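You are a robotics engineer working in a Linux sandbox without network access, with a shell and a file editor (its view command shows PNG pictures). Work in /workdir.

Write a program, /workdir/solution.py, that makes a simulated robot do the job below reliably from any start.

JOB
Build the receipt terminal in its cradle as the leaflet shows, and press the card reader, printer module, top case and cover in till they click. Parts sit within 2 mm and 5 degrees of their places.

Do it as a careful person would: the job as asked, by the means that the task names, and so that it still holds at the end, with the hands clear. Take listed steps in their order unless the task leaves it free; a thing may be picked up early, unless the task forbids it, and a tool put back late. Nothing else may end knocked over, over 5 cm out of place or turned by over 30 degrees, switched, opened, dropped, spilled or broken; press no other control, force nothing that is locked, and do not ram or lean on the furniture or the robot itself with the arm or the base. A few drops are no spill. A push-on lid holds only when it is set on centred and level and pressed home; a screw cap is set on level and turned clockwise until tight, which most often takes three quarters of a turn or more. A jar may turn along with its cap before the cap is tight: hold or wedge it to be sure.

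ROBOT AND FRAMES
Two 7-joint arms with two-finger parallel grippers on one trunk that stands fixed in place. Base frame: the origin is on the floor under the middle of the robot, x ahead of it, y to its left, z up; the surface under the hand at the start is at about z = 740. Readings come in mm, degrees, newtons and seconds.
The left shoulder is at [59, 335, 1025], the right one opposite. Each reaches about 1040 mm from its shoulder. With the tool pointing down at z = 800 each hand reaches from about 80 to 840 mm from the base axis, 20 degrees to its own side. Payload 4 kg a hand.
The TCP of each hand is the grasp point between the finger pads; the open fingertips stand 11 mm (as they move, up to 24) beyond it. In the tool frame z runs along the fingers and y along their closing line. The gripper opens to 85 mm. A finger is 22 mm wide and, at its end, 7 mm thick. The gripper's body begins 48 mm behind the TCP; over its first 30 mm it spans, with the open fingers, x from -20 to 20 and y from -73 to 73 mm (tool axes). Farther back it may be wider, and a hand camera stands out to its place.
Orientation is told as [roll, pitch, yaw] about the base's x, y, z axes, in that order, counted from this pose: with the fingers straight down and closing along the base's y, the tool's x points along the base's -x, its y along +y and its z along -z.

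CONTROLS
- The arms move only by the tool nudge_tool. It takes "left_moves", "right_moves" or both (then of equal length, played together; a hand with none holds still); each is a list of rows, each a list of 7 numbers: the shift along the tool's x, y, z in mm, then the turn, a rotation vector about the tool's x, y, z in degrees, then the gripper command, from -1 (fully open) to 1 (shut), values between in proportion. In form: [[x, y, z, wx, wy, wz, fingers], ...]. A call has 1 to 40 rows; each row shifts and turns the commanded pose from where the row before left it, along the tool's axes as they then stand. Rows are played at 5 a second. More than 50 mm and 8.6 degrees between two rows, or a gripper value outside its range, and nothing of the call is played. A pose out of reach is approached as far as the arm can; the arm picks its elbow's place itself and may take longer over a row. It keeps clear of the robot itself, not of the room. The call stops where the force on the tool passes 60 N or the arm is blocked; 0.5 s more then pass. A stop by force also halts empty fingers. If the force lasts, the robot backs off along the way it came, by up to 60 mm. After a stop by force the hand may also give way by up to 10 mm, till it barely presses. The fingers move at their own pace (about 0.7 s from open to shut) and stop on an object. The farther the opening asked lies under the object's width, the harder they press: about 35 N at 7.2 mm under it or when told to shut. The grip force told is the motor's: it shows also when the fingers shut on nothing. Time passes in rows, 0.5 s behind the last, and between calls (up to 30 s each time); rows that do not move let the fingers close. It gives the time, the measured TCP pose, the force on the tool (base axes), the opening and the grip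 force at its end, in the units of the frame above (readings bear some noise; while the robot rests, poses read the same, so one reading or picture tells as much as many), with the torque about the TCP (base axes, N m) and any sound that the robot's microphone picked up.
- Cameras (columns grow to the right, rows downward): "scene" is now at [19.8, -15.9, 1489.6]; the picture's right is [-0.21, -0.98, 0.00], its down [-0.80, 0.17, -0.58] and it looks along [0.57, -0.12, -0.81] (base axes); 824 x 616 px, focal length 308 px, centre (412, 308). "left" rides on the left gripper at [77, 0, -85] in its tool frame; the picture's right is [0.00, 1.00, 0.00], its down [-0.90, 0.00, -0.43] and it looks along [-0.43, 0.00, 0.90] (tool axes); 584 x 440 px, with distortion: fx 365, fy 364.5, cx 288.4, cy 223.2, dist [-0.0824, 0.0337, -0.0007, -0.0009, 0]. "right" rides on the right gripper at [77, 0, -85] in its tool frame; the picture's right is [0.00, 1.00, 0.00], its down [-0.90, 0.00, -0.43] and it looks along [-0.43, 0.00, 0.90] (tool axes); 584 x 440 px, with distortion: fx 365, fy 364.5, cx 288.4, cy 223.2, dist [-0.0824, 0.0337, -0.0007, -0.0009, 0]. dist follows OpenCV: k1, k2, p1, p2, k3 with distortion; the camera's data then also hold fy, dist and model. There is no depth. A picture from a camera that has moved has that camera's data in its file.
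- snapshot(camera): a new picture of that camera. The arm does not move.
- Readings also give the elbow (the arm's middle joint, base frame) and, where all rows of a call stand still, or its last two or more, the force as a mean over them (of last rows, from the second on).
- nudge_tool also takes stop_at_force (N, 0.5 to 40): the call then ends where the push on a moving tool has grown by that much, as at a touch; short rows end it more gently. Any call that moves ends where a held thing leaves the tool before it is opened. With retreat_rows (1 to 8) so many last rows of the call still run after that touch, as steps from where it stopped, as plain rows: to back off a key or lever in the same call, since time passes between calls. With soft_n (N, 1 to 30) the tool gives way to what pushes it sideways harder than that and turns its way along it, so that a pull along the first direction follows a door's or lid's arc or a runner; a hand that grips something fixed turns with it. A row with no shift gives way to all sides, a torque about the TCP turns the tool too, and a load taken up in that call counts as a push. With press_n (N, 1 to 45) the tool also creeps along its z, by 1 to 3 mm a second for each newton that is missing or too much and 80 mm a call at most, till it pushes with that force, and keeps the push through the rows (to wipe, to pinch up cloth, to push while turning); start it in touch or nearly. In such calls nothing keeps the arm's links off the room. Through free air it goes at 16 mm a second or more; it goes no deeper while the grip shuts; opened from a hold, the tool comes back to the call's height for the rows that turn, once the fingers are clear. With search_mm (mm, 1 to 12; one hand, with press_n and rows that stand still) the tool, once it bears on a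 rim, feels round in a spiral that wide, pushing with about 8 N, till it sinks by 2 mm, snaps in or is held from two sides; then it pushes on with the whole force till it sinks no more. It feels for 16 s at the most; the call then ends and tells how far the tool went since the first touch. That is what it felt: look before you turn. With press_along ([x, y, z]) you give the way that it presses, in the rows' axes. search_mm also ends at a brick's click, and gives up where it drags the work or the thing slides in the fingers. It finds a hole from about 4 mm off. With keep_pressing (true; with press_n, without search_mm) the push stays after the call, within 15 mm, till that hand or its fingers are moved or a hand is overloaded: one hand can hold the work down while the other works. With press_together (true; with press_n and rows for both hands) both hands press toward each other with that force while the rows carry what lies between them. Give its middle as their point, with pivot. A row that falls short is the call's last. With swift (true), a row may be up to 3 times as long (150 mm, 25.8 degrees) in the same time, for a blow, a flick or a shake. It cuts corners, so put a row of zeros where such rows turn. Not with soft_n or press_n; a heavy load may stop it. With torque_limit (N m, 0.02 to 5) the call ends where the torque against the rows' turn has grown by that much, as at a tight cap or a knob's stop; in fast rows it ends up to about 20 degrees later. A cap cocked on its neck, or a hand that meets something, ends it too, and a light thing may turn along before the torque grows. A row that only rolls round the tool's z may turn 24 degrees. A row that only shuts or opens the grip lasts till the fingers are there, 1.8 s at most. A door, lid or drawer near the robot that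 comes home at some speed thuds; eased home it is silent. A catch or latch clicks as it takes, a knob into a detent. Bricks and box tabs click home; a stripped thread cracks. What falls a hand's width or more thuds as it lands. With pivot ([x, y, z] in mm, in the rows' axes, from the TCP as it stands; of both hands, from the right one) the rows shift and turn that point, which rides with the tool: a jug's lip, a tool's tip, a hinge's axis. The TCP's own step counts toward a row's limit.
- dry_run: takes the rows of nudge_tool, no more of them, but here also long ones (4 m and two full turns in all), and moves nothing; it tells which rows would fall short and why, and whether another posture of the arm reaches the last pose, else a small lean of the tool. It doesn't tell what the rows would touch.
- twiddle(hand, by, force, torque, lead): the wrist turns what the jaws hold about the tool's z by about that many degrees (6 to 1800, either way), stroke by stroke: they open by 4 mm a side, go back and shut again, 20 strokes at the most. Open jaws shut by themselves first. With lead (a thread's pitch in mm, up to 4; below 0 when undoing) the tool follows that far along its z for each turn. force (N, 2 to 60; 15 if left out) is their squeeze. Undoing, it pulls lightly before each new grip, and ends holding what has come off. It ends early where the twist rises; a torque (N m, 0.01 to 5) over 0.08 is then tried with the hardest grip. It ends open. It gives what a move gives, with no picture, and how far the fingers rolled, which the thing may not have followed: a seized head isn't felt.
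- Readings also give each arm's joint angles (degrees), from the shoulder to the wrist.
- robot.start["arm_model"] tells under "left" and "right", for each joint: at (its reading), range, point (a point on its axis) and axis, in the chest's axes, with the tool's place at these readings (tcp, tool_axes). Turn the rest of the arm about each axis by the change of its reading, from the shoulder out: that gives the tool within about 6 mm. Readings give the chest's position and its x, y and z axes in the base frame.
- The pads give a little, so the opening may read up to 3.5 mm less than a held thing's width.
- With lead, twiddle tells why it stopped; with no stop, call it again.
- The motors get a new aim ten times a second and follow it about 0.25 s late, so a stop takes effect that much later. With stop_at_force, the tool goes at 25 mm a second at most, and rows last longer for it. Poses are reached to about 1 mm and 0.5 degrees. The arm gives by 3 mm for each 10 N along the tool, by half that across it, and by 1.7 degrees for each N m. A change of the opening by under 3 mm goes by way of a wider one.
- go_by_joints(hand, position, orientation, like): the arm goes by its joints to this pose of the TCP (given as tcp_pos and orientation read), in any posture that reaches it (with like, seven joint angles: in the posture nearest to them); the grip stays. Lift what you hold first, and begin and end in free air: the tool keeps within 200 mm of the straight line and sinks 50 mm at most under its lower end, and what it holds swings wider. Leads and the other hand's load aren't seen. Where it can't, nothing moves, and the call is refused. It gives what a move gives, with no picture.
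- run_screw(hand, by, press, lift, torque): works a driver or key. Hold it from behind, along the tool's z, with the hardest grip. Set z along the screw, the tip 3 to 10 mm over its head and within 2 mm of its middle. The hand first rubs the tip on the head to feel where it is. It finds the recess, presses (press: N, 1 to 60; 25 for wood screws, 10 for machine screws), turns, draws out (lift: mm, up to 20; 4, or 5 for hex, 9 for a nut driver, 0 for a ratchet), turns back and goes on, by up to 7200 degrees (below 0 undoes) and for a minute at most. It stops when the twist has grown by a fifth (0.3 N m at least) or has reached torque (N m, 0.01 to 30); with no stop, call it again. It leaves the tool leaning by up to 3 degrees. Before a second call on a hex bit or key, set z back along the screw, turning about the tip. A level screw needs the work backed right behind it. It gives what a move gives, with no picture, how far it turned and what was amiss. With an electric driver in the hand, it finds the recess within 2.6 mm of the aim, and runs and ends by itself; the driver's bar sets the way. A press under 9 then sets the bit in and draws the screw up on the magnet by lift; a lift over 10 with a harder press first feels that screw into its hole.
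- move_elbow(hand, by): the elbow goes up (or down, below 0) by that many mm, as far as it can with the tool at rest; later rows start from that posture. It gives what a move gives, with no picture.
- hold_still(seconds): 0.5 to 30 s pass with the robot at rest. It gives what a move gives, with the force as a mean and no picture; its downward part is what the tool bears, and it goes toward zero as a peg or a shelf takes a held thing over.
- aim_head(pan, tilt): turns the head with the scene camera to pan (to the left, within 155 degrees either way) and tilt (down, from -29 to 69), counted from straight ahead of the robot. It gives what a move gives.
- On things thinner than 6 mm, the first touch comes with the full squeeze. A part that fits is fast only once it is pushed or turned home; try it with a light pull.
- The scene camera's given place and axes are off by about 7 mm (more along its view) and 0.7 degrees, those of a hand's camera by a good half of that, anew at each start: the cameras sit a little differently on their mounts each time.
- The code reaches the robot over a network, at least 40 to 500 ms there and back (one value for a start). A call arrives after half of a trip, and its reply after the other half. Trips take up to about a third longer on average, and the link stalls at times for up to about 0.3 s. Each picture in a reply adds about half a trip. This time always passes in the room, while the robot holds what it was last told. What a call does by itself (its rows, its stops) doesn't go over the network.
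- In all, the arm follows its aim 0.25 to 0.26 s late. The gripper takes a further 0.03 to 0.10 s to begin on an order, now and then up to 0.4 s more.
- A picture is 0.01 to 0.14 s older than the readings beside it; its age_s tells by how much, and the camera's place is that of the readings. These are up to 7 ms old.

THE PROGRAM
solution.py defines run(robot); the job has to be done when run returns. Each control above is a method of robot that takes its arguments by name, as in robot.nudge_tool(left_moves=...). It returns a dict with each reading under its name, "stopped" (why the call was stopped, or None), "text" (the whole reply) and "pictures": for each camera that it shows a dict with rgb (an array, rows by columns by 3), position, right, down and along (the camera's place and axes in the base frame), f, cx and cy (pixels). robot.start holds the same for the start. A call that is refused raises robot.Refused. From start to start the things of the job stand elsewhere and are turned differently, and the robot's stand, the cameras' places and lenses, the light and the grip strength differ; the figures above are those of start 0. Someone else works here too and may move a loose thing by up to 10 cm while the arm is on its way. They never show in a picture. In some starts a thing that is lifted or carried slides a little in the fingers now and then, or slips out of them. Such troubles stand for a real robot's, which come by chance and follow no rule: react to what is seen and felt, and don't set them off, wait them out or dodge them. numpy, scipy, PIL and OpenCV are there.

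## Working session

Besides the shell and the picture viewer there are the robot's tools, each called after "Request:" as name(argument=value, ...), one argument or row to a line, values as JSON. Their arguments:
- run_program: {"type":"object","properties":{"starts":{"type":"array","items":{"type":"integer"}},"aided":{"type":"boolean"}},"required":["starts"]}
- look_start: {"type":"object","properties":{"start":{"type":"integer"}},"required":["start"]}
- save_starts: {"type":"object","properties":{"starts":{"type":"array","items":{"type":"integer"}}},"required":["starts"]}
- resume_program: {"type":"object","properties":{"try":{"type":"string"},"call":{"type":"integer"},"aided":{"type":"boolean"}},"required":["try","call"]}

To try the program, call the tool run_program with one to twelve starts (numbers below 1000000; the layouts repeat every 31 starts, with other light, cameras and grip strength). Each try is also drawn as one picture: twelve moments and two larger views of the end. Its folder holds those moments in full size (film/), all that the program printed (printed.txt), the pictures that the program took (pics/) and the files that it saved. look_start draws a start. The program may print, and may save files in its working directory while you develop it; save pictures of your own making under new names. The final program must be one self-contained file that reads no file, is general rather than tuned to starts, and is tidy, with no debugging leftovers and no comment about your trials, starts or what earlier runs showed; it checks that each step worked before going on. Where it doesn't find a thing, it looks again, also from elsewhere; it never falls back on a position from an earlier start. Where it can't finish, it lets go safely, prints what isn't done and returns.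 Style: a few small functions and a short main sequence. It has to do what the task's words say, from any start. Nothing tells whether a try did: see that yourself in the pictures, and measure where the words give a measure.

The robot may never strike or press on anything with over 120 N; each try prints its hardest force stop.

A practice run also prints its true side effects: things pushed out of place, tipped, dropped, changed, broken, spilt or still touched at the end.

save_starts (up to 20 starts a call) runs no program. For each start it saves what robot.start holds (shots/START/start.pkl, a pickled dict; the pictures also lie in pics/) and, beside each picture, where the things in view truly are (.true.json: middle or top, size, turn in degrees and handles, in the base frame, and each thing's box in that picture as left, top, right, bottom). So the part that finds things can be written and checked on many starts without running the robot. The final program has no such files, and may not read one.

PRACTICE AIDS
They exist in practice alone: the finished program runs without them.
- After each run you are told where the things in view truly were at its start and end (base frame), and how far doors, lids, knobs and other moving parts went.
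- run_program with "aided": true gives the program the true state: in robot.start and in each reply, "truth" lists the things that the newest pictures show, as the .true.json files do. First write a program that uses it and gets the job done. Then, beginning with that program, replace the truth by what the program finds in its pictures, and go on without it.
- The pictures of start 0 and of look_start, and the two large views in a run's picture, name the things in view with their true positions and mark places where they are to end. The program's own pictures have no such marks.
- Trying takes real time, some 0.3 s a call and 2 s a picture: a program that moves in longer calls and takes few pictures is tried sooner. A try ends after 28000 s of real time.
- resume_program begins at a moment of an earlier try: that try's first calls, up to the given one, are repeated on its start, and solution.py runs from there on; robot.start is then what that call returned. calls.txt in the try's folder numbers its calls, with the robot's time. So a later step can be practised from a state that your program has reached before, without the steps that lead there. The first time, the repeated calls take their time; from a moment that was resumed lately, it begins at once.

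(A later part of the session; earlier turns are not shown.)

```bash
cd /workdir && awk '/^582 r/{p=1} p' runs/027_start5/trace.txt | cut -c1-150 | head -50; awk '/cover catches/{p=1} p' runs/027_start5/trace.txt | grep -v "  fit" | cut -c1-150 | head -80; grep -B16 "DRAWN battery" runs/027_start23/trace.txt | cut -c1-150;  grep "close battery" runs/027_start23/trace.txt
```

```text
582 r 4 637.4 -326.4 804.4 | 0.0 0.2 70.3 F 0.4 -0.4 0.9 w 21.7  
583 r 8 stop_a=6 636.5 -325.6 790.7 | -0.1 0.1 70.4 F 0.6 -0.8 -0.7 w 21.7  
584 r 1 635.3 -326.7 790.2 | -0.2 0.1 70.3 F -0.2 -0.9 0.2 w 21.7  
585 r 1 635.2 -326.7 790.3 | 0.3 0.1 70.3 F 0.0 0.3 -0.6 w 12.0  
587 pic 117 right [ 635.2 -326.7  790.3] F [0.43, -0.44, -0.02]
   fit 132 pic 117 COVER [-0.64 -0.51  0.    0.    0.   -0.02] s 0.78
   fit 133 pic 117 COVER [-0.25 -0.42 -0.    0.65  1.03  0.03] s 0.79
588 r 6 634.8 -327.3 875.7 | 0.2 0.1 70.4 F -0.4 0.8 -0.4 w 12.0  
589 r 25 665.5 -87.4 874.3 | 0.3 0.2 -90.7 F 0.9 -0.6 0.0 w 12.0  
590 r 7 stop_a=4 665.5 -88.1 850.1 | 0.3 0.2 -90.2 F 0.8 -0.4 -0.8 w 12.0  
592 pic 118 right [665.6 -88.1 850.3] F [0.1, 0.07, -0.51]
   fit 134 pic 118 COVER [ 0.17  0.54  0.67 -0.47  0.77 -0.01] s 0.85
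   fit 135 pic 118 COVER [ 0.12  0.53  0.74 -0.6   1.03  0.01] s 0.84
in hand [ 0.43  0.96  0.66 -1.12 -0.27 -0.02] 0.85
   fit 136 pic 118 COVER [ 0.29  0.49  0.   -0.   -0.    0.02] s 0.81
593 r 1 665.5 -88.1 845.1 | 0.2 0.2 -90.7 F 0.0 -0.3 -0.5 w 12.0  
594 r 1 667.3 -90.0 847.3 | 0.8 0.1 -90.7 F 0.8 -0.2 -1.0 w 12.0  
595 r 1 665.9 -88.3 845.6 | 0.0 0.0 -90.3 F 0.4 -0.2 -1.8 w 12.0  
596 r 1 666.7 -88.6 846.3 | 0.4 -0.1 -90.3 F -0.4 0.2 -0.9 w 12.0  
597 r 26 stop_a=4 665.1 -88.6 835.7 | 0.5 0.1 -90.6 F -0.4 -0.6 -0.1 w 12.0 FORCE 
lowered cover [0 0] [ 0.32  0.27 15.4  -0.   -0.2  -0.07] False
598 r 1 664.8 -88.7 839.2 | 0.5 0.2 -90.6 F 0.4 0.9 0.0 w 12.0  
600 pic 119 right [664.7 -88.8 838.8] F [0.01, 0.0, -0.36]
   fit 137 pic 119 COVER [-0.29 -1.14  0.52 -0.1   0.72 -0.11] s 0.75
   fit 138 pic 119 COVER [-0.4  -1.52  0.48  0.41  1.12 -0.13] s 0.81
in hand [-0.14 -1.1   0.48 -0.24  0.08 -0.15] 0.81
   fit 139 pic 119 COVER [-0.18 -1.55  0.   -0.    0.   -0.13] s 0.82
601 r 1 666.0 -87.3 837.6 | 0.5 0.1 -90.6 F 1.3 -0.9 0.1 w 12.0  
602 r 1 667.3 -87.7 837.9 | 0.0 0.3 -90.1 F -0.8 0.3 -1.6 w 12.0  
603 r 1 665.8 -87.2 838.5 | 0.3 -0.4 -90.6 F -0.2 0.4 -0.9 w 12.0  
604 r 1 666.8 -87.5 838.6 | 0.1 0.2 -90.1 F -0.6 0.1 -0.6 w 12.0  
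605 r 18 stop_a=4 666.3 -86.6 824.3 | 0.5 0.1 -90.7 F 0.4 0.7 0.5 w 12.0 FORCE 
lowered cover [0 0] [ 1.32  0.73  4.   -0.   -0.2  -0.31] False
606 r 1 665.4 -87.7 826.2 | 0.5 0.2 -90.7 F -0.2 0.6 -0.8 w 12.0  
608 pic 120 right [665.6 -87.4 826.7] F [-0.07, -0.27, -0.33]
   fit 140 pic 120 COVER [0.12 0.   0.4  0.38 0.7  0.11] s 0.79
   fit 141 pic 120 COVER [0.04 0.   0.44 0.45 1.   0.1 ] s 0.79
in hand [ 0.37  0.43  0.4  -0.26 -0.33  0.08] 0.79
   fit 142 pic 120 COVER [ 0.22 -0.12  0.    0.   -0.    0.06] s 0.8
609 r 1 665.1 -87.4 824.9 | 0.2 0.3 -90.6 F 1.1 0.1 -0.5 w 12.0  
610 r 1 664.9 -86.8 826.5 | 0.2 -0.2 -90.4 F 0.9 -0.7 0.1 w 12.0  
611 r 1 664.6 -87.2 826.1 | 0.5 0.3 -90.3 F 1.1 0.6 0.1 w 12.0  
612 r 5 stop_a=4 664.5 -87.2 824.1 | 0.5 0.3 -90.3 F 2.5 1.5 0.3 w 12.0 FORCE 
lowered cover [-1.  0.] [-0.24  0.17  3.79  0.2  -0.2   0.15] False
613 r 1 664.6 -89.0 825.6 | 0.6 0.3 -90.3 F 3.2 0.2 -1.1 w 12.0  
615 pic 121 right [664.6 -89.  825.6] F [2.65, 0.17, -1.08]
   fit 143 pic 121 COVER [-0.17  0.13  0.37  0.4   0.67  0.02] s 0.92
   fit 144 pic 121 COVER [-0.23  0.16  0.4   0.47  0.93  0.  ] s 0.92
in hand [ 0.02  0.59  0.4  -0.18 -0.11 -0.03] 0.92
   fit 145 pic 121 COVER [-0.06  0.03  0.    0.    0.    0.02] s 0.92
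## Starting again: the cover catches on its way in.
667 pic 128 right [666.  -88.2 825. ] F [-0.07, -0.16, -0.46]
in hand [ 0.19  0.48  0.39 -0.24 -0.55 -0.04] 0.91
668 r 4 666.9 -87.6 876.1 | 0.2 -0.2 -90.3 F -0.6 0.5 -0.3 w 12.0  
669 r 8 368.6 11.2 873.4 | 0.6 0.3 -90.2 F 0.5 -0.9 -0.9 w 12.0  
670 r 1 365.3 12.6 874.1 | 0.5 0.3 -90.1 F 0.4 0.7 0.3 w 12.0  
671 r 18 stop_a=4 363.7 11.8 804.7 | 0.3 0.2 -90.1 F 0.0 0.0 0.1 w 12.0  
673 pic 129 right [363.7  11.6 804.7] F [-0.08, 0.12, -0.34]
in hand [ 0.26  1.99  0.66 -1.33 -0.23  0.03] 0.85
674 r 2 stop_a=3 365.3 11.6 799.8 | 0.3 0.2 -90.1 F -0.1 0.3 -1.3 w 12.0  
675 r 11 stop_a=2 364.7 11.7 790.4 | 0.3 0.2 -90.1 F -0.3 0.3 0.3 w 12.0 FORCE 
676 r 1 364.7 11.6 790.4 | 0.3 0.2 -90.1 F 0.6 0.4 0.3 w 18.0  
677 r 6 364.4 10.9 835.2 | 0.4 0.2 -90.1 F 0.6 0.7 0.3 w 18.0  
678 r 2 364.5 11.5 850.3 | 0.3 0.2 -90.1 F -0.6 0.3 -1.4 w 18.0  
679 r 13 399.2 -439.5 959.7 | -0.1 -0.1 -90.1 F 0.1 -0.3 0.1 w 18.0  
680 l 15 570.4 -110.2 908.4 | 0.2 0.0 114.7 F 0.6 0.9 -0.1 w 84.7  
682 pic 130 left [ 570.5 -110.3  908.3] F [-0.22, -0.01, 0.06]
683 l 16 535.5 -88.2 909.6 | 0.2 0.0 -5.4 F 0.8 -0.9 0.0 w 84.7  
685 pic 131 left [535.6 -88.1 909.6] F [0.16, -0.11, -0.03]
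inspect top case [-0.1  -0.6   1.56 -0.32 -0.15 -0.17] 0.9 case [-0.4  -0.15  0.    0.    0.   -0.31]
686 l 2 566.1 -90.9 852.4 | -0.3 -0.3 0.3 F -0.4 -0.3 -0.1 w 0.0  
687 l 3 566.1 -90.0 831.0 | -0.3 -0.2 0.3 F 0.7 -1.3 0.3 w 0.0  
688 l 1 566.0 -91.0 835.2 | 0.3 0.1 0.3 F -0.4 -0.3 0.9 w 0.0  
689 l 19 stop_a=3 566.5 -90.2 811.1 | 0.3 0.1 0.3 F 0.1 0.0 0.6 w 0.0 FORCE 
fingertips [-0.28  0.04 -1.   -0.3   0.1   0.04] False
690 l 7 566.3 -90.7 811.1 | 0.3 0.1 0.3 F -0.6 -0.2 0.4 w 0.0  snap
pushed [ 566.3   -90.7   811.1     0.47 -179.9    -0.47] True
691 l 5 567.0 -90.1 856.0 | 0.3 0.1 0.3 F 0.0 0.2 -1.2 w 0.0  
692 l 14 370.8 -7.0 871.2 | -0.2 0.2 108.4 F -0.1 0.3 0.1 w 84.9  
694 pic 132 left [371.1  -7.  870.9] F [0.0, -0.08, 0.11]
695 l 16 346.4 12.4 870.5 | -0.2 0.2 -12.1 F -0.5 -0.5 -0.6 w 84.9  
697 pic 133 left [346.4  12.2 870.7] F [0.25, -0.04, 0.04]
close cover [364.62  10.59 740.     0.     0.    -0.08] 0.89
## plan cover right 5 Grip [ 0  0 26] 0 [ 0. -0.  0.] [ 0. -0.  0.] seat
698 l 13 400.6 438.9 958.2 | -0.2 0.2 40.3 F -0.7 -0.4 -0.2 w 84.9  
699 r 12 685.2 -74.5 904.6 | 0.2 -0.4 -133.2 F 1.0 -0.5 -0.3 w 85.3  
700 r 1 686.9 -74.3 906.5 | -0.1 0.1 -133.2 F 0.8 0.1 0.3 w 85.3  
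702 pic 134 right [686.7 -74.4 906.5] F [-0.01, -0.09, 0.12]
703 r 15 654.6 -86.8 907.6 | 0.1 -0.2 -13.2 F -0.2 0.4 0.2 w 85.3  
704 r 1 650.9 -84.3 907.6 | 0.2 0.3 -13.4 F 0.5 0.4 0.6 w 85.3  
706 pic 135 right [650.9 -84.4 907.6] F [-0.04, -0.29, -0.07]
inspect paper roll [-0.14 -1.82  0.2  -0.25 -0.   -0.63] 0.97 case [-0.32 -0.63  0.    0.    0.    0.17]
707 r 10 360.4 11.7 873.1 | -0.1 -0.1 -90.5 F -0.2 0.1 0.4 w 36.9  
708 r 1 365.9 11.0 876.1 | -0.2 -0.2 -90.0 F 0.3 0.1 -0.1 w 36.9  
710 pic 136 right [366.   11.3 876.2] F [0.2, 0.32, -0.2]
711 r 4 367.2 10.1 804.9 | 0.2 -0.2 -90.0 F -0.7 0.4 -0.5 w 21.6  
712 r 8 stop_a=6 368.6 10.0 790.1 | 0.2 -0.2 -90.0 F 0.1 0.0 0.1 w 21.6  
713 r 1 364.8 9.9 789.2 | 0.3 0.3 -90.0 F -0.2 0.8 0.0 w 21.6  
714 r 1 364.3 11.4 790.8 | -0.3 0.0 -90.0 F 0.4 0.0 0.5 w 21.6  
715 r 1 363.7 11.0 789.6 | 0.2 -0.2 -90.0 F 0.0 -0.3 -0.1 w 21.6  
716 r 1 363.8 11.0 789.8 | 0.2 -0.1 -90.0 F 0.0 0.9 -0.3 w 11.9  
718 pic 137 right [363.7  11.  789.8] F [0.09, -0.25, 0.34]
719 r 6 360.8 9.1 874.6 | 0.2 -0.2 -90.0 F 0.0 -0.2 -0.5 w 11.9  
720 r 1 364.9 11.4 875.5 | 0.2 -0.2 -89.9 F -0.3 0.1 -0.2 w 11.9  
721 r 8 666.0 -86.5 872.9 | 0.0 0.4 -90.4 F 0.1 1.2 -0.7 w 11.9  
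722 r 1 664.7 -89.2 876.1 | 0.1 -0.2 -90.4 F -0.1 0.5 -0.5 w 11.9  
723 r 7 stop_a=4 667.0 -90.0 849.6 | 0.5 -0.4 -90.4 F 0.4 1.5 -0.2 w 11.9  
725 pic 138 right [667.1 -90.  849.4] F [-0.1, -0.1, -0.42]
in hand [-0.06  1.45  0.39 -0.73  0.25 -0.09] 0.87
726 r 1 666.9 -90.9 845.8 | 0.0 -0.3 -90.9 F -0.5 -0.1 0.4 w 11.9  
727 r 1 666.0 -90.7 846.7 | 0.2 0.2 -90.4 F 0.2 -1.4 -0.7 w 11.9  
728 r 1 665.9 -90.6 844.7 | 0.1 -0.3 -90.4 F 0.7 -0.4 0.5 w 11.9  
729 r 1 665.9 -90.6 846.1 | 0.1 -0.3 -90.4 F 0.3 -0.9 -0.5 w 11.9  
730 r 26 stop_a=4 665.5 -90.4 823.8 | 0.2 0.1 -90.4 F -0.1 0.0 0.4 w 11.9 FORCE snap
lowered cover [0 0] [ 0.59  0.28  4.    0.2  -0.    0.12] True
731 r 1 665.5 -90.5 823.7 | 0.2 0.1 -90.4 F 0.7 -1.3 0.1 w 18.2  
732 r 6 664.9 -90.0 869.5 | 0.2 0.1 -90.4 F 0.0 -0.4 0.7 w 18.2  
733 r 6 678.7 -74.4 919.6 | -0.2 0.4 -133.3 F 0.6 0.1 0.5 w 84.8  
735 pic 139 right [678.8 -74.3 919.9] F [-0.02, -0.22, 0.09]
736 r 16 643.7 -85.7 913.9 | -0.3 -0.2 -13.3 F 0.4 -0.4 -0.3 w 84.8  
737 r 1 643.0 -86.2 917.3 | 0.1 0.2 -13.0 F -0.5 -0.8 -0.9 w 84.8  
739 pic 140 right [643.2 -86.3 917.3] F [0.16, 0.11, -0.06]
inspect cover [ 0.15 -0.35  0.32 -0.08  0.27 -0.65] 0.91 case [-0.38 -0.77  0.    0.    0.    0.33]
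## The terminal is built.
742 r 12 402.0 -440.8 961.3 | 0.0 -0.2 -39.7 F -0.2 -0.6 0.3 w 84.8  
   fit 1 pic 20 BATTERY [0.73 0.24 0.   0.   0.   0.4 ] s 0.68
close battery [808.58 196.63 740.     0.     0.   -12.05] 0.81
## shove 20 [-1.  0.  0.] [-15. -36.   0.]
78 l 26 865.4 202.5 823.7 | 17.4 35.1 -174.0 F -0.3 0.5 0.5 w 0.1  
79 l 19 stop_a=4 864.1 202.2 769.7 | 17.4 35.2 -173.9 F -0.8 -0.2 -0.4 w 0.1  
80 l 40 stop_a=18 805.5 204.1 772.4 | 17.4 35.3 -173.9 F 1.4 -1.0 1.9 w 0.1  
81 l 20 stop_a=18 775.6 206.2 774.4 | 17.5 35.4 -173.8 F 1.9 -1.0 3.1 w 0.1  
82 l 7 777.3 205.3 826.3 | 17.4 35.2 -173.9 F -0.3 0.1 0.2 w 0.1  
83 l 1 778.1 201.5 825.1 | 17.4 35.2 -174.4 F -0.5 -0.8 0.5 w 0.1  
84 l 10 751.1 187.8 864.5 | -2.4 5.5 143.5 F 0.4 -0.1 0.7 w 85.2  
86 pic 22 left [751.1 187.5 863.4] F [0.17, -0.17, -0.19]
87 l 18 732.2 191.2 864.4 | -0.3 -0.1 23.5 F -0.1 0.3 0.1 w 85.2  
89 pic 23 left [732.3 191.3 863.4] F [0.17, -0.1, -0.04]
   fit 2 pic 22 BATTERY [-7.99 -3.69  0.    0.    0.   12.1 ] s 0.61
   fit 3 pic 22 BATTERY [ 8.08  3.9   0.    0.    0.   13.13] s 0.75
close battery [ 739.86  194.5   740.     -0.     -0.   -178.92] 0.79
## DRAWN battery [809. 197.] want [-60.   0.] got [-69.  -2.   0.] -167 0
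close battery [808.58 196.63 740.     0.     0.   -12.05] 0.81
close battery [ 739.86  194.5   740.     -0.     -0.   -178.92] 0.79
close battery [739.73 194.63 740.     0.     0.     1.05] 0.84
close battery [344.68  90.53 740.     0.     0.    -0.19] 0.89
close battery [344.62  90.61 740.     0.     0.    -0.21] 0.89
```

```bash
cd /workdir; ls dev; wc -l dev/p*.py; cat dev/build.sh; cat dev/p1_geometry.py
```

```text
askew_cases.pkl
ba.py
ba18.pkl
base.py
build.sh
cam.py
data18.py
drop.py
drop_roll.py
ed.py
edges18.py
fit18.py
intr18.py
joint18.pkl
joint18.py
list.py
logs.py
mkresume.py
mont.py
old
p1_geometry.py
p2_vision.py
p3_motion.py
p4_find.py
p5_work.py
p6_handle.py
resume.py
show.py
showlog.py
sol.py
spy.py
sum.sh
t_aided.py
t_askew.py
t_detect.py
t_fine.py
t_survey.py
viz.py
x_draw.py
x_lean.py
x_side.py
  249 dev/p1_geometry.py
  225 dev/p2_vision.py
  167 dev/p3_motion.py
  205 dev/p4_find.py
  339 dev/p5_work.py
  321 dev/p6_handle.py
 1506 total
#!/bin/bash
cd /workdir; cat dev/p[0-9]_*.py > dev/sol.py; cat dev/sol.py "$@" > solution.py
"""Build the receipt terminal in its cradle.

Every part is known as a few convex solids. The hand cameras are calibrated on the cradle, the parts are
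found by colour and measured by their edges, on the bench, in the fingers and in the case.
Units are mm, degrees and newtons. A pose is a 4 x 4 matrix. The axes of a part are those of the finished
terminal: x from the card slot to the printer, y to the left, z up from the part's underside.
"""
import contextlib
import functools
import itertools
from dataclasses import dataclass, field

import cv2
import numpy as np
from scipy.fft import irfft2, rfft2
from scipy.ndimage import gaussian_filter1d
from scipy.optimize import least_squares
from scipy.spatial import ConvexHull
from scipy.spatial.transform import Rotation

# ---------------------------------------------------------------- poses


def pose(shift=(0, 0, 0), turn=(0, 0, 0)):
    """The pose with this shift and this rotation vector."""
    matrix = np.eye(4)
    matrix[:3, :3] = Rotation.from_rotvec(np.array(turn, float), degrees=True).as_matrix()
    matrix[:3, 3] = shift
    return matrix


def flat(x, y, z, yaw=0.0):
    return pose((x, y, z), (0, 0, yaw))


def bearing(yaw):
    return flat(0, 0, 0, yaw)[:3, 0]


def raised(matrix, by):
    return flat(0, 0, by) @ matrix


def inv(matrix):
    return np.linalg.inv(matrix)


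def apply(matrix, points):
    return np.asarray(points, float) @ matrix[:3, :3].T + matrix[:3, 3]


def turn_of(matrix):
    return Rotation.from_matrix(matrix[:3, :3]).as_rotvec(degrees=True)


def yaw_of(matrix):
    return np.degrees(np.arctan2(matrix[1, 0], matrix[0, 0]))


def tilt_of(matrix):
    return np.degrees(np.arccos(np.clip(matrix[2, 2], -1, 1)))


def wrap(angle):
    return (angle + 180) % 360 - 180


def gap(a, b):
    """Distance and angle between two poses."""
    return np.linalg.norm(a[:3, 3] - b[:3, 3]), np.linalg.norm(turn_of(inv(a) @ b))


def unit(vectors):
    return vectors / (np.linalg.norm(vectors, axis=-1, keepdims=True) + 1e-9)


# ---------------------------------------------------------------- shapes


def box(x, y, z, colour, bevel=0.0):
    """A box between these bounds, as (corners, colour); a bevel rounds its edges."""
    corners = np.array(list(itertools.product(x, y, z)), float)
    if bevel:
        inward = np.sign(corners.mean(0) - corners) * bevel
        steps = [(0, 1, 1), (1, 0, 1), (1, 1, 0), (.3, .3, 1), (.3, 1, .3), (1, .3, .3)]
        corners = np.vstack([corners + inward * step for step in steps])
    return corners, colour


def prism(axis, span, outline, colour):
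    """A convex outline drawn out along one of the axes; the outline gives the other two coordinates."""
    return np.vstack([np.insert(np.array(outline, float), axis, end, axis=1) for end in span]), colour


def rod(axis, span, middle, radius, colour, sides=12):
    angles = np.arange(sides) * 2 * np.pi / sides
    return prism(axis, span, np.add(middle, np.multiply(radius, np.c_[np.cos(angles), np.sin(angles)])), colour)


def mirrored(axis, *solids):
    """The solids and their mirror images along this axis."""
    flip = np.where(np.arange(3) == axis, -1, 1)
    return [*solids, *((corners * flip, colour) for corners, colour in solids)]


class Shape:
    """Convex solids, with their face planes, points sampled along their edges, and the usual height of their top."""

    def __init__(self, *solids):
        self.solids, self.starts = solids, []
        planes, colours, samples = [], [], []
        for corners, colour in solids:
            hull = ConvexHull(corners)
            faces = np.unique(hull.equations.round(4) + 0.0, axis=0)
            self.starts.append(len(planes))
            planes.extend(faces)
            colours.append(colour)
            samples.extend(self.edge_samples(hull))
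        self.planes, self.colours = np.array(planes), np.array(colours, float)
        self.points, self.tangents, self.left, self.right = np.transpose(samples, (1, 0, 2))
        self.corners = np.vstack([corners for corners, _ in solids])
        self.low, self.high = self.corners.min(0), self.corners.max(0)
        self.middle, self.size = (self.low + self.high) / 2, self.high - self.low
        above = np.stack(np.meshgrid(*np.linspace(self.low, self.high, 20).T[:2], 1000), -1).reshape(-1, 3)
        depth = self.cast(above, np.tile((0, 0, -1.0), (len(above), 1)))[0]
        self.top = 1000 - np.percentile(depth[depth < np.inf], 35)

    @staticmethod
    def edge_samples(hull, spacing=2.5):
        for face, (triangle, neighbours) in enumerate(zip(hull.simplices, hull.neighbors)):
            for k, other in enumerate(neighbours):
                left, right = hull.equations[face, :3], hull.equations[other, :3]
                if other > face and left @ right < 0.9999:
                    a, b = hull.points[np.delete(triangle, k)]
                    count = int(np.linalg.norm(b - a) / spacing + 0.3)
                    for i in range(count):
                        yield a + (b - a) * (i + 0.75) / (count + 0.5), unit(b - a), left, right

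    def cast(self, origins, directions):
        """Depth, solid and face normal where each ray first meets the shape (depth inf for a miss)."""
        slope = directions @ self.planes[:, :3].T
        slope[slope == 0] = 1e-9
        depth = -(origins @ self.planes[:, :3].T + self.planes[:, 3]) / slope
        entering = np.where(slope < 0, depth, -np.inf)
        enter = np.maximum.reduceat(entering, self.starts, axis=1)
        leave = np.minimum.reduceat(np.where(slope > 0, depth, np.inf), self.starts, axis=1)
        enter[(enter > leave) | (enter < 0)] = np.inf
        nearest = enter.min(1)
        face = (entering == nearest[:, None]).argmax(1)
        return nearest, enter.argmin(1), self.planes[face, :3]

    def lowest(self, where):
        return apply(where, self.corners)[:, 2].min()

    def laid(self, turn):
        """The pose in which the shape, turned by this rotation vector, stands on the ground over the origin."""
        turned = pose(turn=turn) @ pose(-self.middle)
        return raised(turned, -self.lowest(turned))

    def clearance(self, points):
        """About how far the nearest of these points stays outside the shape."""
        return np.maximum.reduceat(points @ self.planes[:, :3].T + self.planes[:, 3], self.starts, axis=1).min()


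TEAL, BROWN, GREY, LIGHT = (62, 132, 140), (160, 102, 60), (135, 137, 140), (170, 172, 175)
WHITE, STEEL, BLACK, GLASS = (235, 232, 222), (195, 196, 198), (38, 38, 42), (72, 86, 98)
RED, YELLOW, GREEN, BLUE = (215, 70, 60), (225, 195, 60), (60, 160, 85), (66, 106, 175)
ORANGE, OLIVE, LAMINATE, HOLE = (225, 145, 65), (140, 130, 50), (62, 78, 72), (50, 70, 72)

BENCH = Shape(box((-3000, 3000), (-3000, 3000), (-10, 0), TEAL))
LEAFLET = Shape(prism(1, (-210, 210), ((198, 0), (324, 266), (390, 0)), WHITE))
WALL = Shape(box((393, 400), (-500, 500), (0, 300), LIGHT))
NEST = Shape(
    box((-120, 120), (-57.9, 57.9), (0, 7.8), BROWN),
    *mirrored(1, *mirrored(0, box((70, 115.8), (44.4, 54), (8, 18.5), BROWN),
                           box((106.5, 115.8), (31.5, 44.4), (8, 18.5), BROWN))))
CASE = Shape(
    box((-103, 103), (-41, 41), (8, 11), GREY),
    *mirrored(0, box((102.5, 104.8), (-39, 39), (10, 30), LIGHT)),
    *(box((x - 1, x + 1), (-12, 12), (11, 16.5), GREY) for x in (-51.6, 19.7)),
    *mirrored(1, box((-102, 102), (40.4, 43), (10, 30), LIGHT),
              *(box((x - 5, x + 5), (24, 28.5), (11, 30), LIGHT) for x in (-68, -3)),
              *(box((x - 5, x + 5), (28.5, 40.2), (11, 34.7), LIGHT) for x in (-68, -3)),
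              *(rod(2, (34.7, 42), (x, 34), 1.6, LIGHT, 6) for x in (-68, -3)),
              box((-99.3, -95.8), (23, 28), (11, 30), LIGHT), box((-43, 13), (19.7, 22), (11, 16.5), GREY),
              box((27.8, 30.4), (17, 28), (11, 34), LIGHT), box((38.5, 42), (30, 39.5), (11, 30), LIGHT)))
CRADLE = Shape(*NEST.solids, *CASE.solids)
BOARD_REST = Shape(box((-25, 25), (-18, 18), (-14, 0), BLACK))
READER = Shape(
    box((-8, 13), (-20, 20), (0.4, 9.5), GREY),
    box((-7.7, 13), (-20, 20), (9.5, 9.7), STEEL),
    box((13, 14), (-20, 20), (0.4, 9.5), BLACK),
    box((-14, 14), (-20, 20), (0, 0.4), BLACK),
    box((-14, -8), (-20, 20), (0.4, 9.7), ORANGE),
    box((-14.1, -14), (-17, 17), (4.3, 5.8), BLACK))
BATTERY = Shape(
    box((-34, 34), (-19, 19), (0, 18), GREEN, bevel=4),
    box((-22.1, 22.1), (-12.1, 12.1), (18, 18.2), WHITE),
    box((-16, -6.5), (-8.7, 8.7), (18.2, 18.3), GREY))
BOARD = Shape(
    box((-63, 63), (-28, 28), (0, 3), LAMINATE),
    box((-51.8, -8), (-22.8, 14.8), (3, 6), STEEL),
    box((-2.5, 10), (-22, 0), (3, 5), STEEL),
    box((16.4, 32.5), (-18, -1), (3, 7), WHITE),
    box((12.5, 34), (2.5, 20), (3, 5), OLIVE),
    box((-55.5, -46.5), (19.5, 26.5), (3, 6), STEEL),
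    box((53, 62), (14.5, 26.5), (3, 5), STEEL),
    box((-62, -56), (-24, 23), (3, 6), BLACK),
    rod(2, (3, 6.4), (49.5, -12), 11, YELLOW),
    rod(2, (6.4, 6.5), (49.5, -12), 6, STEEL))
PRINTER = Shape(
    box((-26, -7.7), (-31, 31), (11, 26.8), BLACK),
    box((26.5, 28.8), (-31, 31), (16, 26.8), BLACK),
    prism(1, (-31, 31), ((-11, 11), (-7, 11), (3, 3.5), (14, 3.5), (14, 1), (-7, 1)), BLACK),
    prism(1, (-31, 31), ((14, 1), (14, 3.5), (26.5, 16), (28.8, 16), (23.5, 5.5)), BLACK),
    box((-25.7, -20.8), (-28, 28), (26.8, 31.3), STEEL),
    *mirrored(1, box((-25, -11.5), (28.7, 31), (29.5, 31.5), GREY),
              box((-24.5, -14.5), (33, 35.5), (12, 23), BLACK), box((12, 22), (33, 35.5), (18, 26.5), BLACK),
              prism(1, (31, 33), ((-26.5, 11), (-26.5, 28.5), (-24, 31.5), (-9.5, 31.5), (-6.5, 28), (-9, 11)), BLACK),
              prism(1, (31, 33), ((-12, 11), (-9, 28), (29.4, 28), (29.4, 16), (24, 5), (15, 0), (-9, 0)), BLACK),
              prism(1, (31, 33), ((10, 28), (12.5, 31.5), (24.5, 31.5), (28.5, 28)), BLACK)),
    box((-22, -13.5), (33, 36), (25, 31), WHITE),
    rod(1, (33, 34.2), (6, 13.3), (11, 7.3), YELLOW),
    rod(1, (-37, -35.5), (-20, 18), 4.8, WHITE),
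    rod(1, (-36, -33), (-13, 25.7), 3.6, WHITE),
    box((-29.5, -26), (-20.5, -14), (19.5, 25), WHITE),
    box((-26.8, -26), (-7.5, 3.3), (15, 24), BROWN),
    box((-27.5, -26), (14, 25), (16.5, 24), STEEL))
KEYPAD = Shape(
    box((-30, 30), (-38, 38), (0, 4.2), WHITE),
    *mirrored(1, rod(2, (4.2, 4.3), (0, 34), 2.4, HOLE, 6)),
    box((-15, 25.7), (-26.6, 26.6), (4.2, 13), BLACK),
    *(box((-25.7, -16.3), (y - 8.2, y + 8.2), (4.2, 13), colour)
      for y, colour in ((18.4, RED), (0, YELLOW), (-18.4, GREEN))))
DISPLAY = Shape(
    box((-28, 28), (-38, 38), (0, 5.1), STEEL),
    *mirrored(1, rod(2, (5.1, 5.2), (0, 34), 2.4, HOLE, 6)),
    box((-21.6, 21.6), (-26.8, 26.8), (5.1, 9.5), BLACK),
    box((-18.5, 18.5), (-23.9, 23.9), (9.5, 10), GLASS))
TOP_CASE = Shape(
    *mirrored(0, box((62, 69.5), (-43, 43), (0, 16.2), BLUE, bevel=2.5)),
    *(box(x, (-30, 30), (14, 16.2), BLUE) for x in ((-65, -59.9), (-4.7, 10), (55.4, 65))),
    *mirrored(1, box((-69.5, 69.5), (36, 43), (0, 16.2), BLUE, bevel=2.5), box((-65, 65), (28, 39), (14, 16.2), BLUE),
              prism(1, (35, 39), ((-55, 16), (-37, 31.2), (4, 31.2), (6, 16)), BLUE)))
ROLL = Shape(rod(1, (-28.5, 28.5), (0, 15), 15, WHITE, 32), rod(1, (-28.6, 28.6), (0, 15), 5.5, BLACK))
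COVER = Shape(
    box((-35.5, 35.5), (-43, 43), (0, 24.6), WHITE, bevel=3),
    box((-27.2, -24.2), (-30, 30), (24.6, 24.7), BLACK),
    box((-6, 6), (-16, 16), (24.6, 35), WHITE, bevel=1.5))
```

```bash
cd /workdir; cat dev/p2_vision.py
```

```text
def tip_reach(width):
    """How far the fingertips stand beyond the tool point at this opening."""
    return np.interp(width, (0, 10, 25.5, 40.6, 55, 70.7, 85), (23.9, 24.1, 23.9, 22.3, 19.8, 16.0, 10.5))


@functools.cache
def finger_shape(width):
    """The fingers and their links in the tool's axes, drawn a little stout."""
    y, z = width / 2, tip_reach(width)
    return Shape(*mirrored(1, box((-12.5, 12.5), (y - 0.7, y + 9), (z - 40, z + 1), BLACK),
                           prism(0, (-8, 8), np.add((y, z), ((7, 0), (14, -10), (16, -42), (7, -42))), BLACK),
                           box((-15, 15), (y + 1, y + 22), (z - 80, z - 40), BLACK),
                           box((-15, 15), (y + 15, y + 52), (z - 90, z - 48), BLACK)))


# ---------------------------------------------------------------- seeing


class Picture:
    """A camera picture; correction is the camera's true pose in the axes of the reported one."""

    def __init__(self, data, correction=np.eye(4), fingers=()):
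        self.rgb = cv2.GaussianBlur(data["rgb"].astype(np.float32), (0, 0), 0.7)
        self.reported = np.eye(4)
        self.reported[:3, :3] = Rotation.from_matrix(np.c_[data["right"], data["down"], data["along"]]).as_matrix()
        self.reported[:3, 3] = data["position"]
        self.pose = self.reported @ correction
        self.lens = np.array([[data["f"], 0, data["cx"]], [0, data.get("fy", data["f"]), data["cy"]], [0, 0, 1.0]])
        self.dist = np.array(data.get("dist", np.zeros(5)), float)
        self.fingers = list(fingers)

    def project(self, points):
        local = apply(inv(self.pose), points)
        x, y = np.moveaxis(np.clip(local[..., :2] / np.maximum(local[..., 2:], 1), -2, 2), -1, 0)
        k1, k2, p1, p2, k3 = self.dist
        r2 = x * x + y * y
        radial = 1 + r2 * (k1 + r2 * (k2 + r2 * k3))
        bent = np.stack([x * radial + 2 * p1 * x * y + p2 * (r2 + 2 * x * x),
                         y * radial + 2 * p2 * x * y + p1 * (r2 + 2 * y * y)], -1)
        return bent * np.diag(self.lens)[:2] + self.lens[:2, 2]

    def rays(self, pixels):
        straight = cv2.undistortPoints(np.array(pixels, float).reshape(-1, 1, 2), self.lens, self.dist)[:, 0]
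        return unit(np.c_[straight, np.ones(len(straight))] @ self.pose[:3, :3].T)

    def holds(self, pixels, margin=4):
        return np.all((pixels > margin) & (pixels < np.array(self.rgb.shape[1::-1]) - 1 - margin), axis=-1)

    def clear(self):
        """The share of each pixel that the fingers leave free."""
        grid = np.stack(np.meshgrid(*(np.arange(2, size, 4) for size in self.rgb.shape[1::-1])), -1)
        free = render(self.fingers, self.pose[:3, 3], self.rays(grid))[2].reshape(grid.shape[:2]) < 0
        return cv2.resize(cv2.erode(free.astype(np.float32), np.ones((3, 3))), self.rgb.shape[1::-1])

    def shows(self, pixels):
        """Which of a two-dimensional array of pixels lie in the picture, clear of the fingers."""
        return cv2.remap(self.clear, pixels.astype(np.float32), None, cv2.INTER_LINEAR) > 0.9

    def sample(self, pixels):
        """Colours at a two-dimensional array of pixels."""
        return cv2.remap(self.rgb, pixels.astype(np.float32), None, cv2.INTER_LINEAR, borderMode=cv2.BORDER_REPLICATE)


def render(scene, origins, directions):
    """Colour, depth and index of the thing that each ray meets; scene is a list of (shape, pose)."""
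    colour, depth = np.zeros((len(directions), 3)), np.full(len(directions), np.inf)
    index = np.full(len(directions), -1)
    for k, (shape, where) in enumerate(scene):
        starts = np.broadcast_to(apply(inv(where), origins), directions.shape)
        local = directions @ where[:3, :3]
        radius = np.linalg.norm(shape.high - shape.middle)
        near = np.flatnonzero(np.linalg.norm(np.cross(shape.middle - starts, local), axis=1) < radius)
        hit, solid, normal = shape.cast(starts[near], local[near])
        first = hit < depth[near]
        shade = 0.6 + 0.4 * normal[first] @ where[2, :3]
        near = near[first]
        colour[near], depth[near], index[near] = shape.colours[solid[first]] * shade[:, None], hit[first], k
    return colour, depth, index


def from_above(scene, x, y):
    """The scene's colours and heights on the grid of these coordinates."""
    origins = np.stack(np.meshgrid(x, y, 2000, indexing="ij"), -1).reshape(-1, 3)
    colour, depth, _ = render(scene, origins, np.tile((0, 0, -1.0), (len(origins), 1)))
    return colour.reshape(len(x), len(y), 3), 2000 - depth.reshape(len(x), len(y))


@dataclass
class Edges:
    """The visible edge points of a shape, and how strongly the picture steps near each."""
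    points: np.ndarray
    pixels: np.ndarray
    normals: np.ndarray
    strength: np.ndarray

    @property
    def offsets(self):
        """The offsets along the normals, in pixels, for which the strength is given."""
        return (np.arange(self.strength.shape[1]) - self.strength.shape[1] // 2) / 2

    def nearest_peak(self, around, within):
        """For each point the offset of the best step near the given one, and its strength."""
        window = np.exp(-0.5 * ((self.offsets - around[:, None]) / within) ** 2)
        peaks = (self.strength >= np.roll(self.strength, 1, 1)) & (self.strength > np.roll(self.strength, -1, 1))
        peaks[:, [0, -1]] = False
        merit = self.strength * window * peaks
        best, rows = merit.argmax(1).clip(1, len(self.offsets) - 2), np.arange(len(around))
        before, at, after = (self.strength[rows, best + k] for k in (-1, 0, 1))
        between = np.clip(0.5 * (before - after) / np.minimum(before - 2 * at + after, -1e-6), -0.5, 0.5)
        return self.offsets[best] + between * (self.offsets[1] - self.offsets[0]), at * (merit.max(1) > 0.02)

    def matches(self):
        """The points, the pixels where the picture shows them, and the normals weighted by trust."""
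        found, strength = self.nearest_peak(np.zeros(len(self.points)), 1.3)
        return self.points, self.pixels + found[:, None] * self.normals, self.normals * strength[:, None]


def find_edges(picture, shape, where, scene, reach):
    """Compare the picture with the edges that the shape would show there, up to reach pixels to each side."""
    eye = picture.pose[:3, 3]
    sight = apply(inv(where), eye) - shape.points
    left, right = np.sum(sight * shape.left, 1) > 0, np.sum(sight * shape.right, 1) > 0
    sharp = np.sum(shape.left * shape.right, 1) < 0.6
    pixels = picture.project(apply(where, shape.points))
    in_shadow = (np.abs(shape.points[:, 2]) <= 0.5) & (tilt_of(where) < 45)
    keep = ((left != right) | (left & sharp)) & picture.holds(pixels) & ~in_shadow
    if not keep.any():
        return None
    points, pixels = shape.points[keep], pixels[keep]
    along = unit(picture.project(apply(where, points + shape.tangents[keep])) - pixels)
    normals = along[:, ::-1] * (-1, 1)
    everything = [(shape, where), *scene, *picture.fingers]
    probes = np.vstack([pixels, pixels + 1.2 * normals, pixels - 1.2 * normals])
    colour, depth, index = (np.stack(np.split(a, 3)) for a in render(everything, eye, picture.rays(probes)))
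    step = colour[1] - colour[2]
    keep = ((depth[0] > np.linalg.norm(apply(where, points) - eye, axis=1) - 0.6) & (np.linalg.norm(step, axis=1) > 25)
            & np.all(index <= len(scene), axis=0))
    if keep.sum() < 8:
        return None
    points, pixels, along, normals, step = (a[keep] for a in (points, pixels, along, normals, step))
    offsets = np.arange(-reach - 2, reach + 2.1, 0.5)
    across = pixels[:, None] + offsets[:, None] * normals[:, None]
    profile = sum(picture.sample(across + k * along[:, None]) for k in (-2, -1, 0, 1, 2)) / 5
    slope = np.gradient(profile, 0.5, axis=1)
    agreeing = np.maximum(np.einsum("nsc,nc->ns", slope, unit(step)), 0)
    strength = 0.8 * agreeing + 0.2 * np.linalg.norm(slope, axis=2)
    return Edges(points, pixels, normals, strength / (strength + 12))


def moved(shape, where, change):
    """The pose after a shift and turn (six numbers) in the shape's own axes, about its middle."""
    return where @ pose(shape.middle + change[:3], change[3:]) @ pose(-shape.middle)


def best_change(edges, jacobian, blur):
    """The change, in units of its spread, that lays the most edge points on steps of the picture."""
    random = np.random.default_rng(0)
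    every = 1 + len(jacobian) // 400
    count, jacobian = jacobian.shape[1], jacobian[::every]
    elite, scatter = np.zeros((1, count)), 1.0
    for size in (3000, 1000, 600, 400):
        strength = gaussian_filter1d(edges.strength[::every], 2 * max(blur * scatter, 0.5), axis=1, mode="nearest")
        strength[:, [0, -1]] = 0
        trials = elite[np.arange(size) % len(elite)] + scatter * random.standard_normal((size, count))
        trials[:len(elite)] = elite
        index = np.rint((trials @ jacobian.T - edges.offsets[0]) * 2).astype(int).clip(0, len(edges.offsets) - 1)
        score = strength[np.arange(len(jacobian)), index].mean(1) - 0.002 * np.sum(trials ** 2, 1)
        elite, scatter = trials[np.argsort(-score)[:12]], scatter * 0.35
    return elite[0]


def fit(pictures, shape, where, scene, spread):
    """Fit the shape's pose to the pictures' edges; spread tells how far off each of its six numbers may be.

    Returns the pose and the share of its edges that the pictures bear out.
    """
    spread = np.multiply(spread, (1.0, 1, 1, 1, shape is not ROLL, 1))
    basis = np.diag(spread)[np.flatnonzero(spread)]
    total, support = np.zeros(len(basis)), 0.0
    scale = pictures[0].lens[0, 0] / np.linalg.norm(apply(where, shape.middle) - pictures[0].pose[:3, 3])
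    swing = scale * (max(spread[:3]) + np.radians(max(spread[3:])) * np.linalg.norm(shape.high - shape.middle) / 2)
    for reach in (int(min(5 + 3 * swing, 70)), 4, 4):
        here, *nudged = (moved(shape, where, (total + k) @ basis) for k in (0, *np.eye(len(basis)) / 100))
        seen = [(picture, edges) for picture in pictures if (edges := find_edges(picture, shape, here, scene, reach))]
        if not seen:
            return where, 0.0
        jacobian = np.hstack([[100 * np.sum((picture.project(apply(near, edges.points)) - edges.pixels) * edges.normals, 1)
                               for near in nudged] for picture, edges in seen]).T
        edges = Edges(*map(np.concatenate, zip(*(vars(edges).values() for _, edges in seen))))
        change = best_change(edges, jacobian, swing / 5) if reach > 4 else np.zeros(len(basis))
        for within in (2.0, 1.3, 1.0, 1.0):
            found, strength = edges.nearest_peak(jacobian @ change, within)
            miss = found - jacobian @ change
            weighted = jacobian.T * strength / (1 + (miss / (0.6 * within)) ** 2)
            change += np.linalg.solve(weighted @ jacobian + np.eye(len(basis)), weighted @ miss - total - change)
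        total += change
        support = np.mean((strength > 0.25) & (np.abs(miss) < 1.2))
    return moved(shape, where, total @ basis), support


def calibrate(pictures, cradle):
    """The camera's correction and the cradle's pose that explain these pictures best, and the miss in pixels."""
    scene = [(BENCH, cradle)]
    seen = [fit([picture], CRADLE, cradle, scene, (4, 4, 7, 0.3, 0.3, 1.5))[0] for picture in pictures]
    numbers = np.zeros(9)

    def unpack(numbers):
        return pose(numbers[:3], numbers[3:6]), cradle @ flat(*numbers[6:8], 0, numbers[8])

    def misses(numbers, matches):
        correction, where = unpack(numbers)
        for picture in pictures:
            picture.pose = picture.reported @ correction
        return np.concatenate([np.sum((picture.project(apply(where, points)) - pixels) * normals, 1)
                               for picture, (points, pixels, normals) in zip(pictures, matches)])

    for scale in (3.0, 0.3, 0.3):
        matches = [find_edges(picture, CRADLE, where, scene, 4).matches() for picture, where in zip(pictures, seen)]
        numbers = least_squares(misses, numbers, args=(matches,), loss="cauchy", f_scale=scale, max_nfev=15).x
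        miss = np.median(np.abs(misses(numbers, matches)))
        seen = [unpack(numbers)[1]] * len(pictures)
    return *unpack(numbers), miss
```

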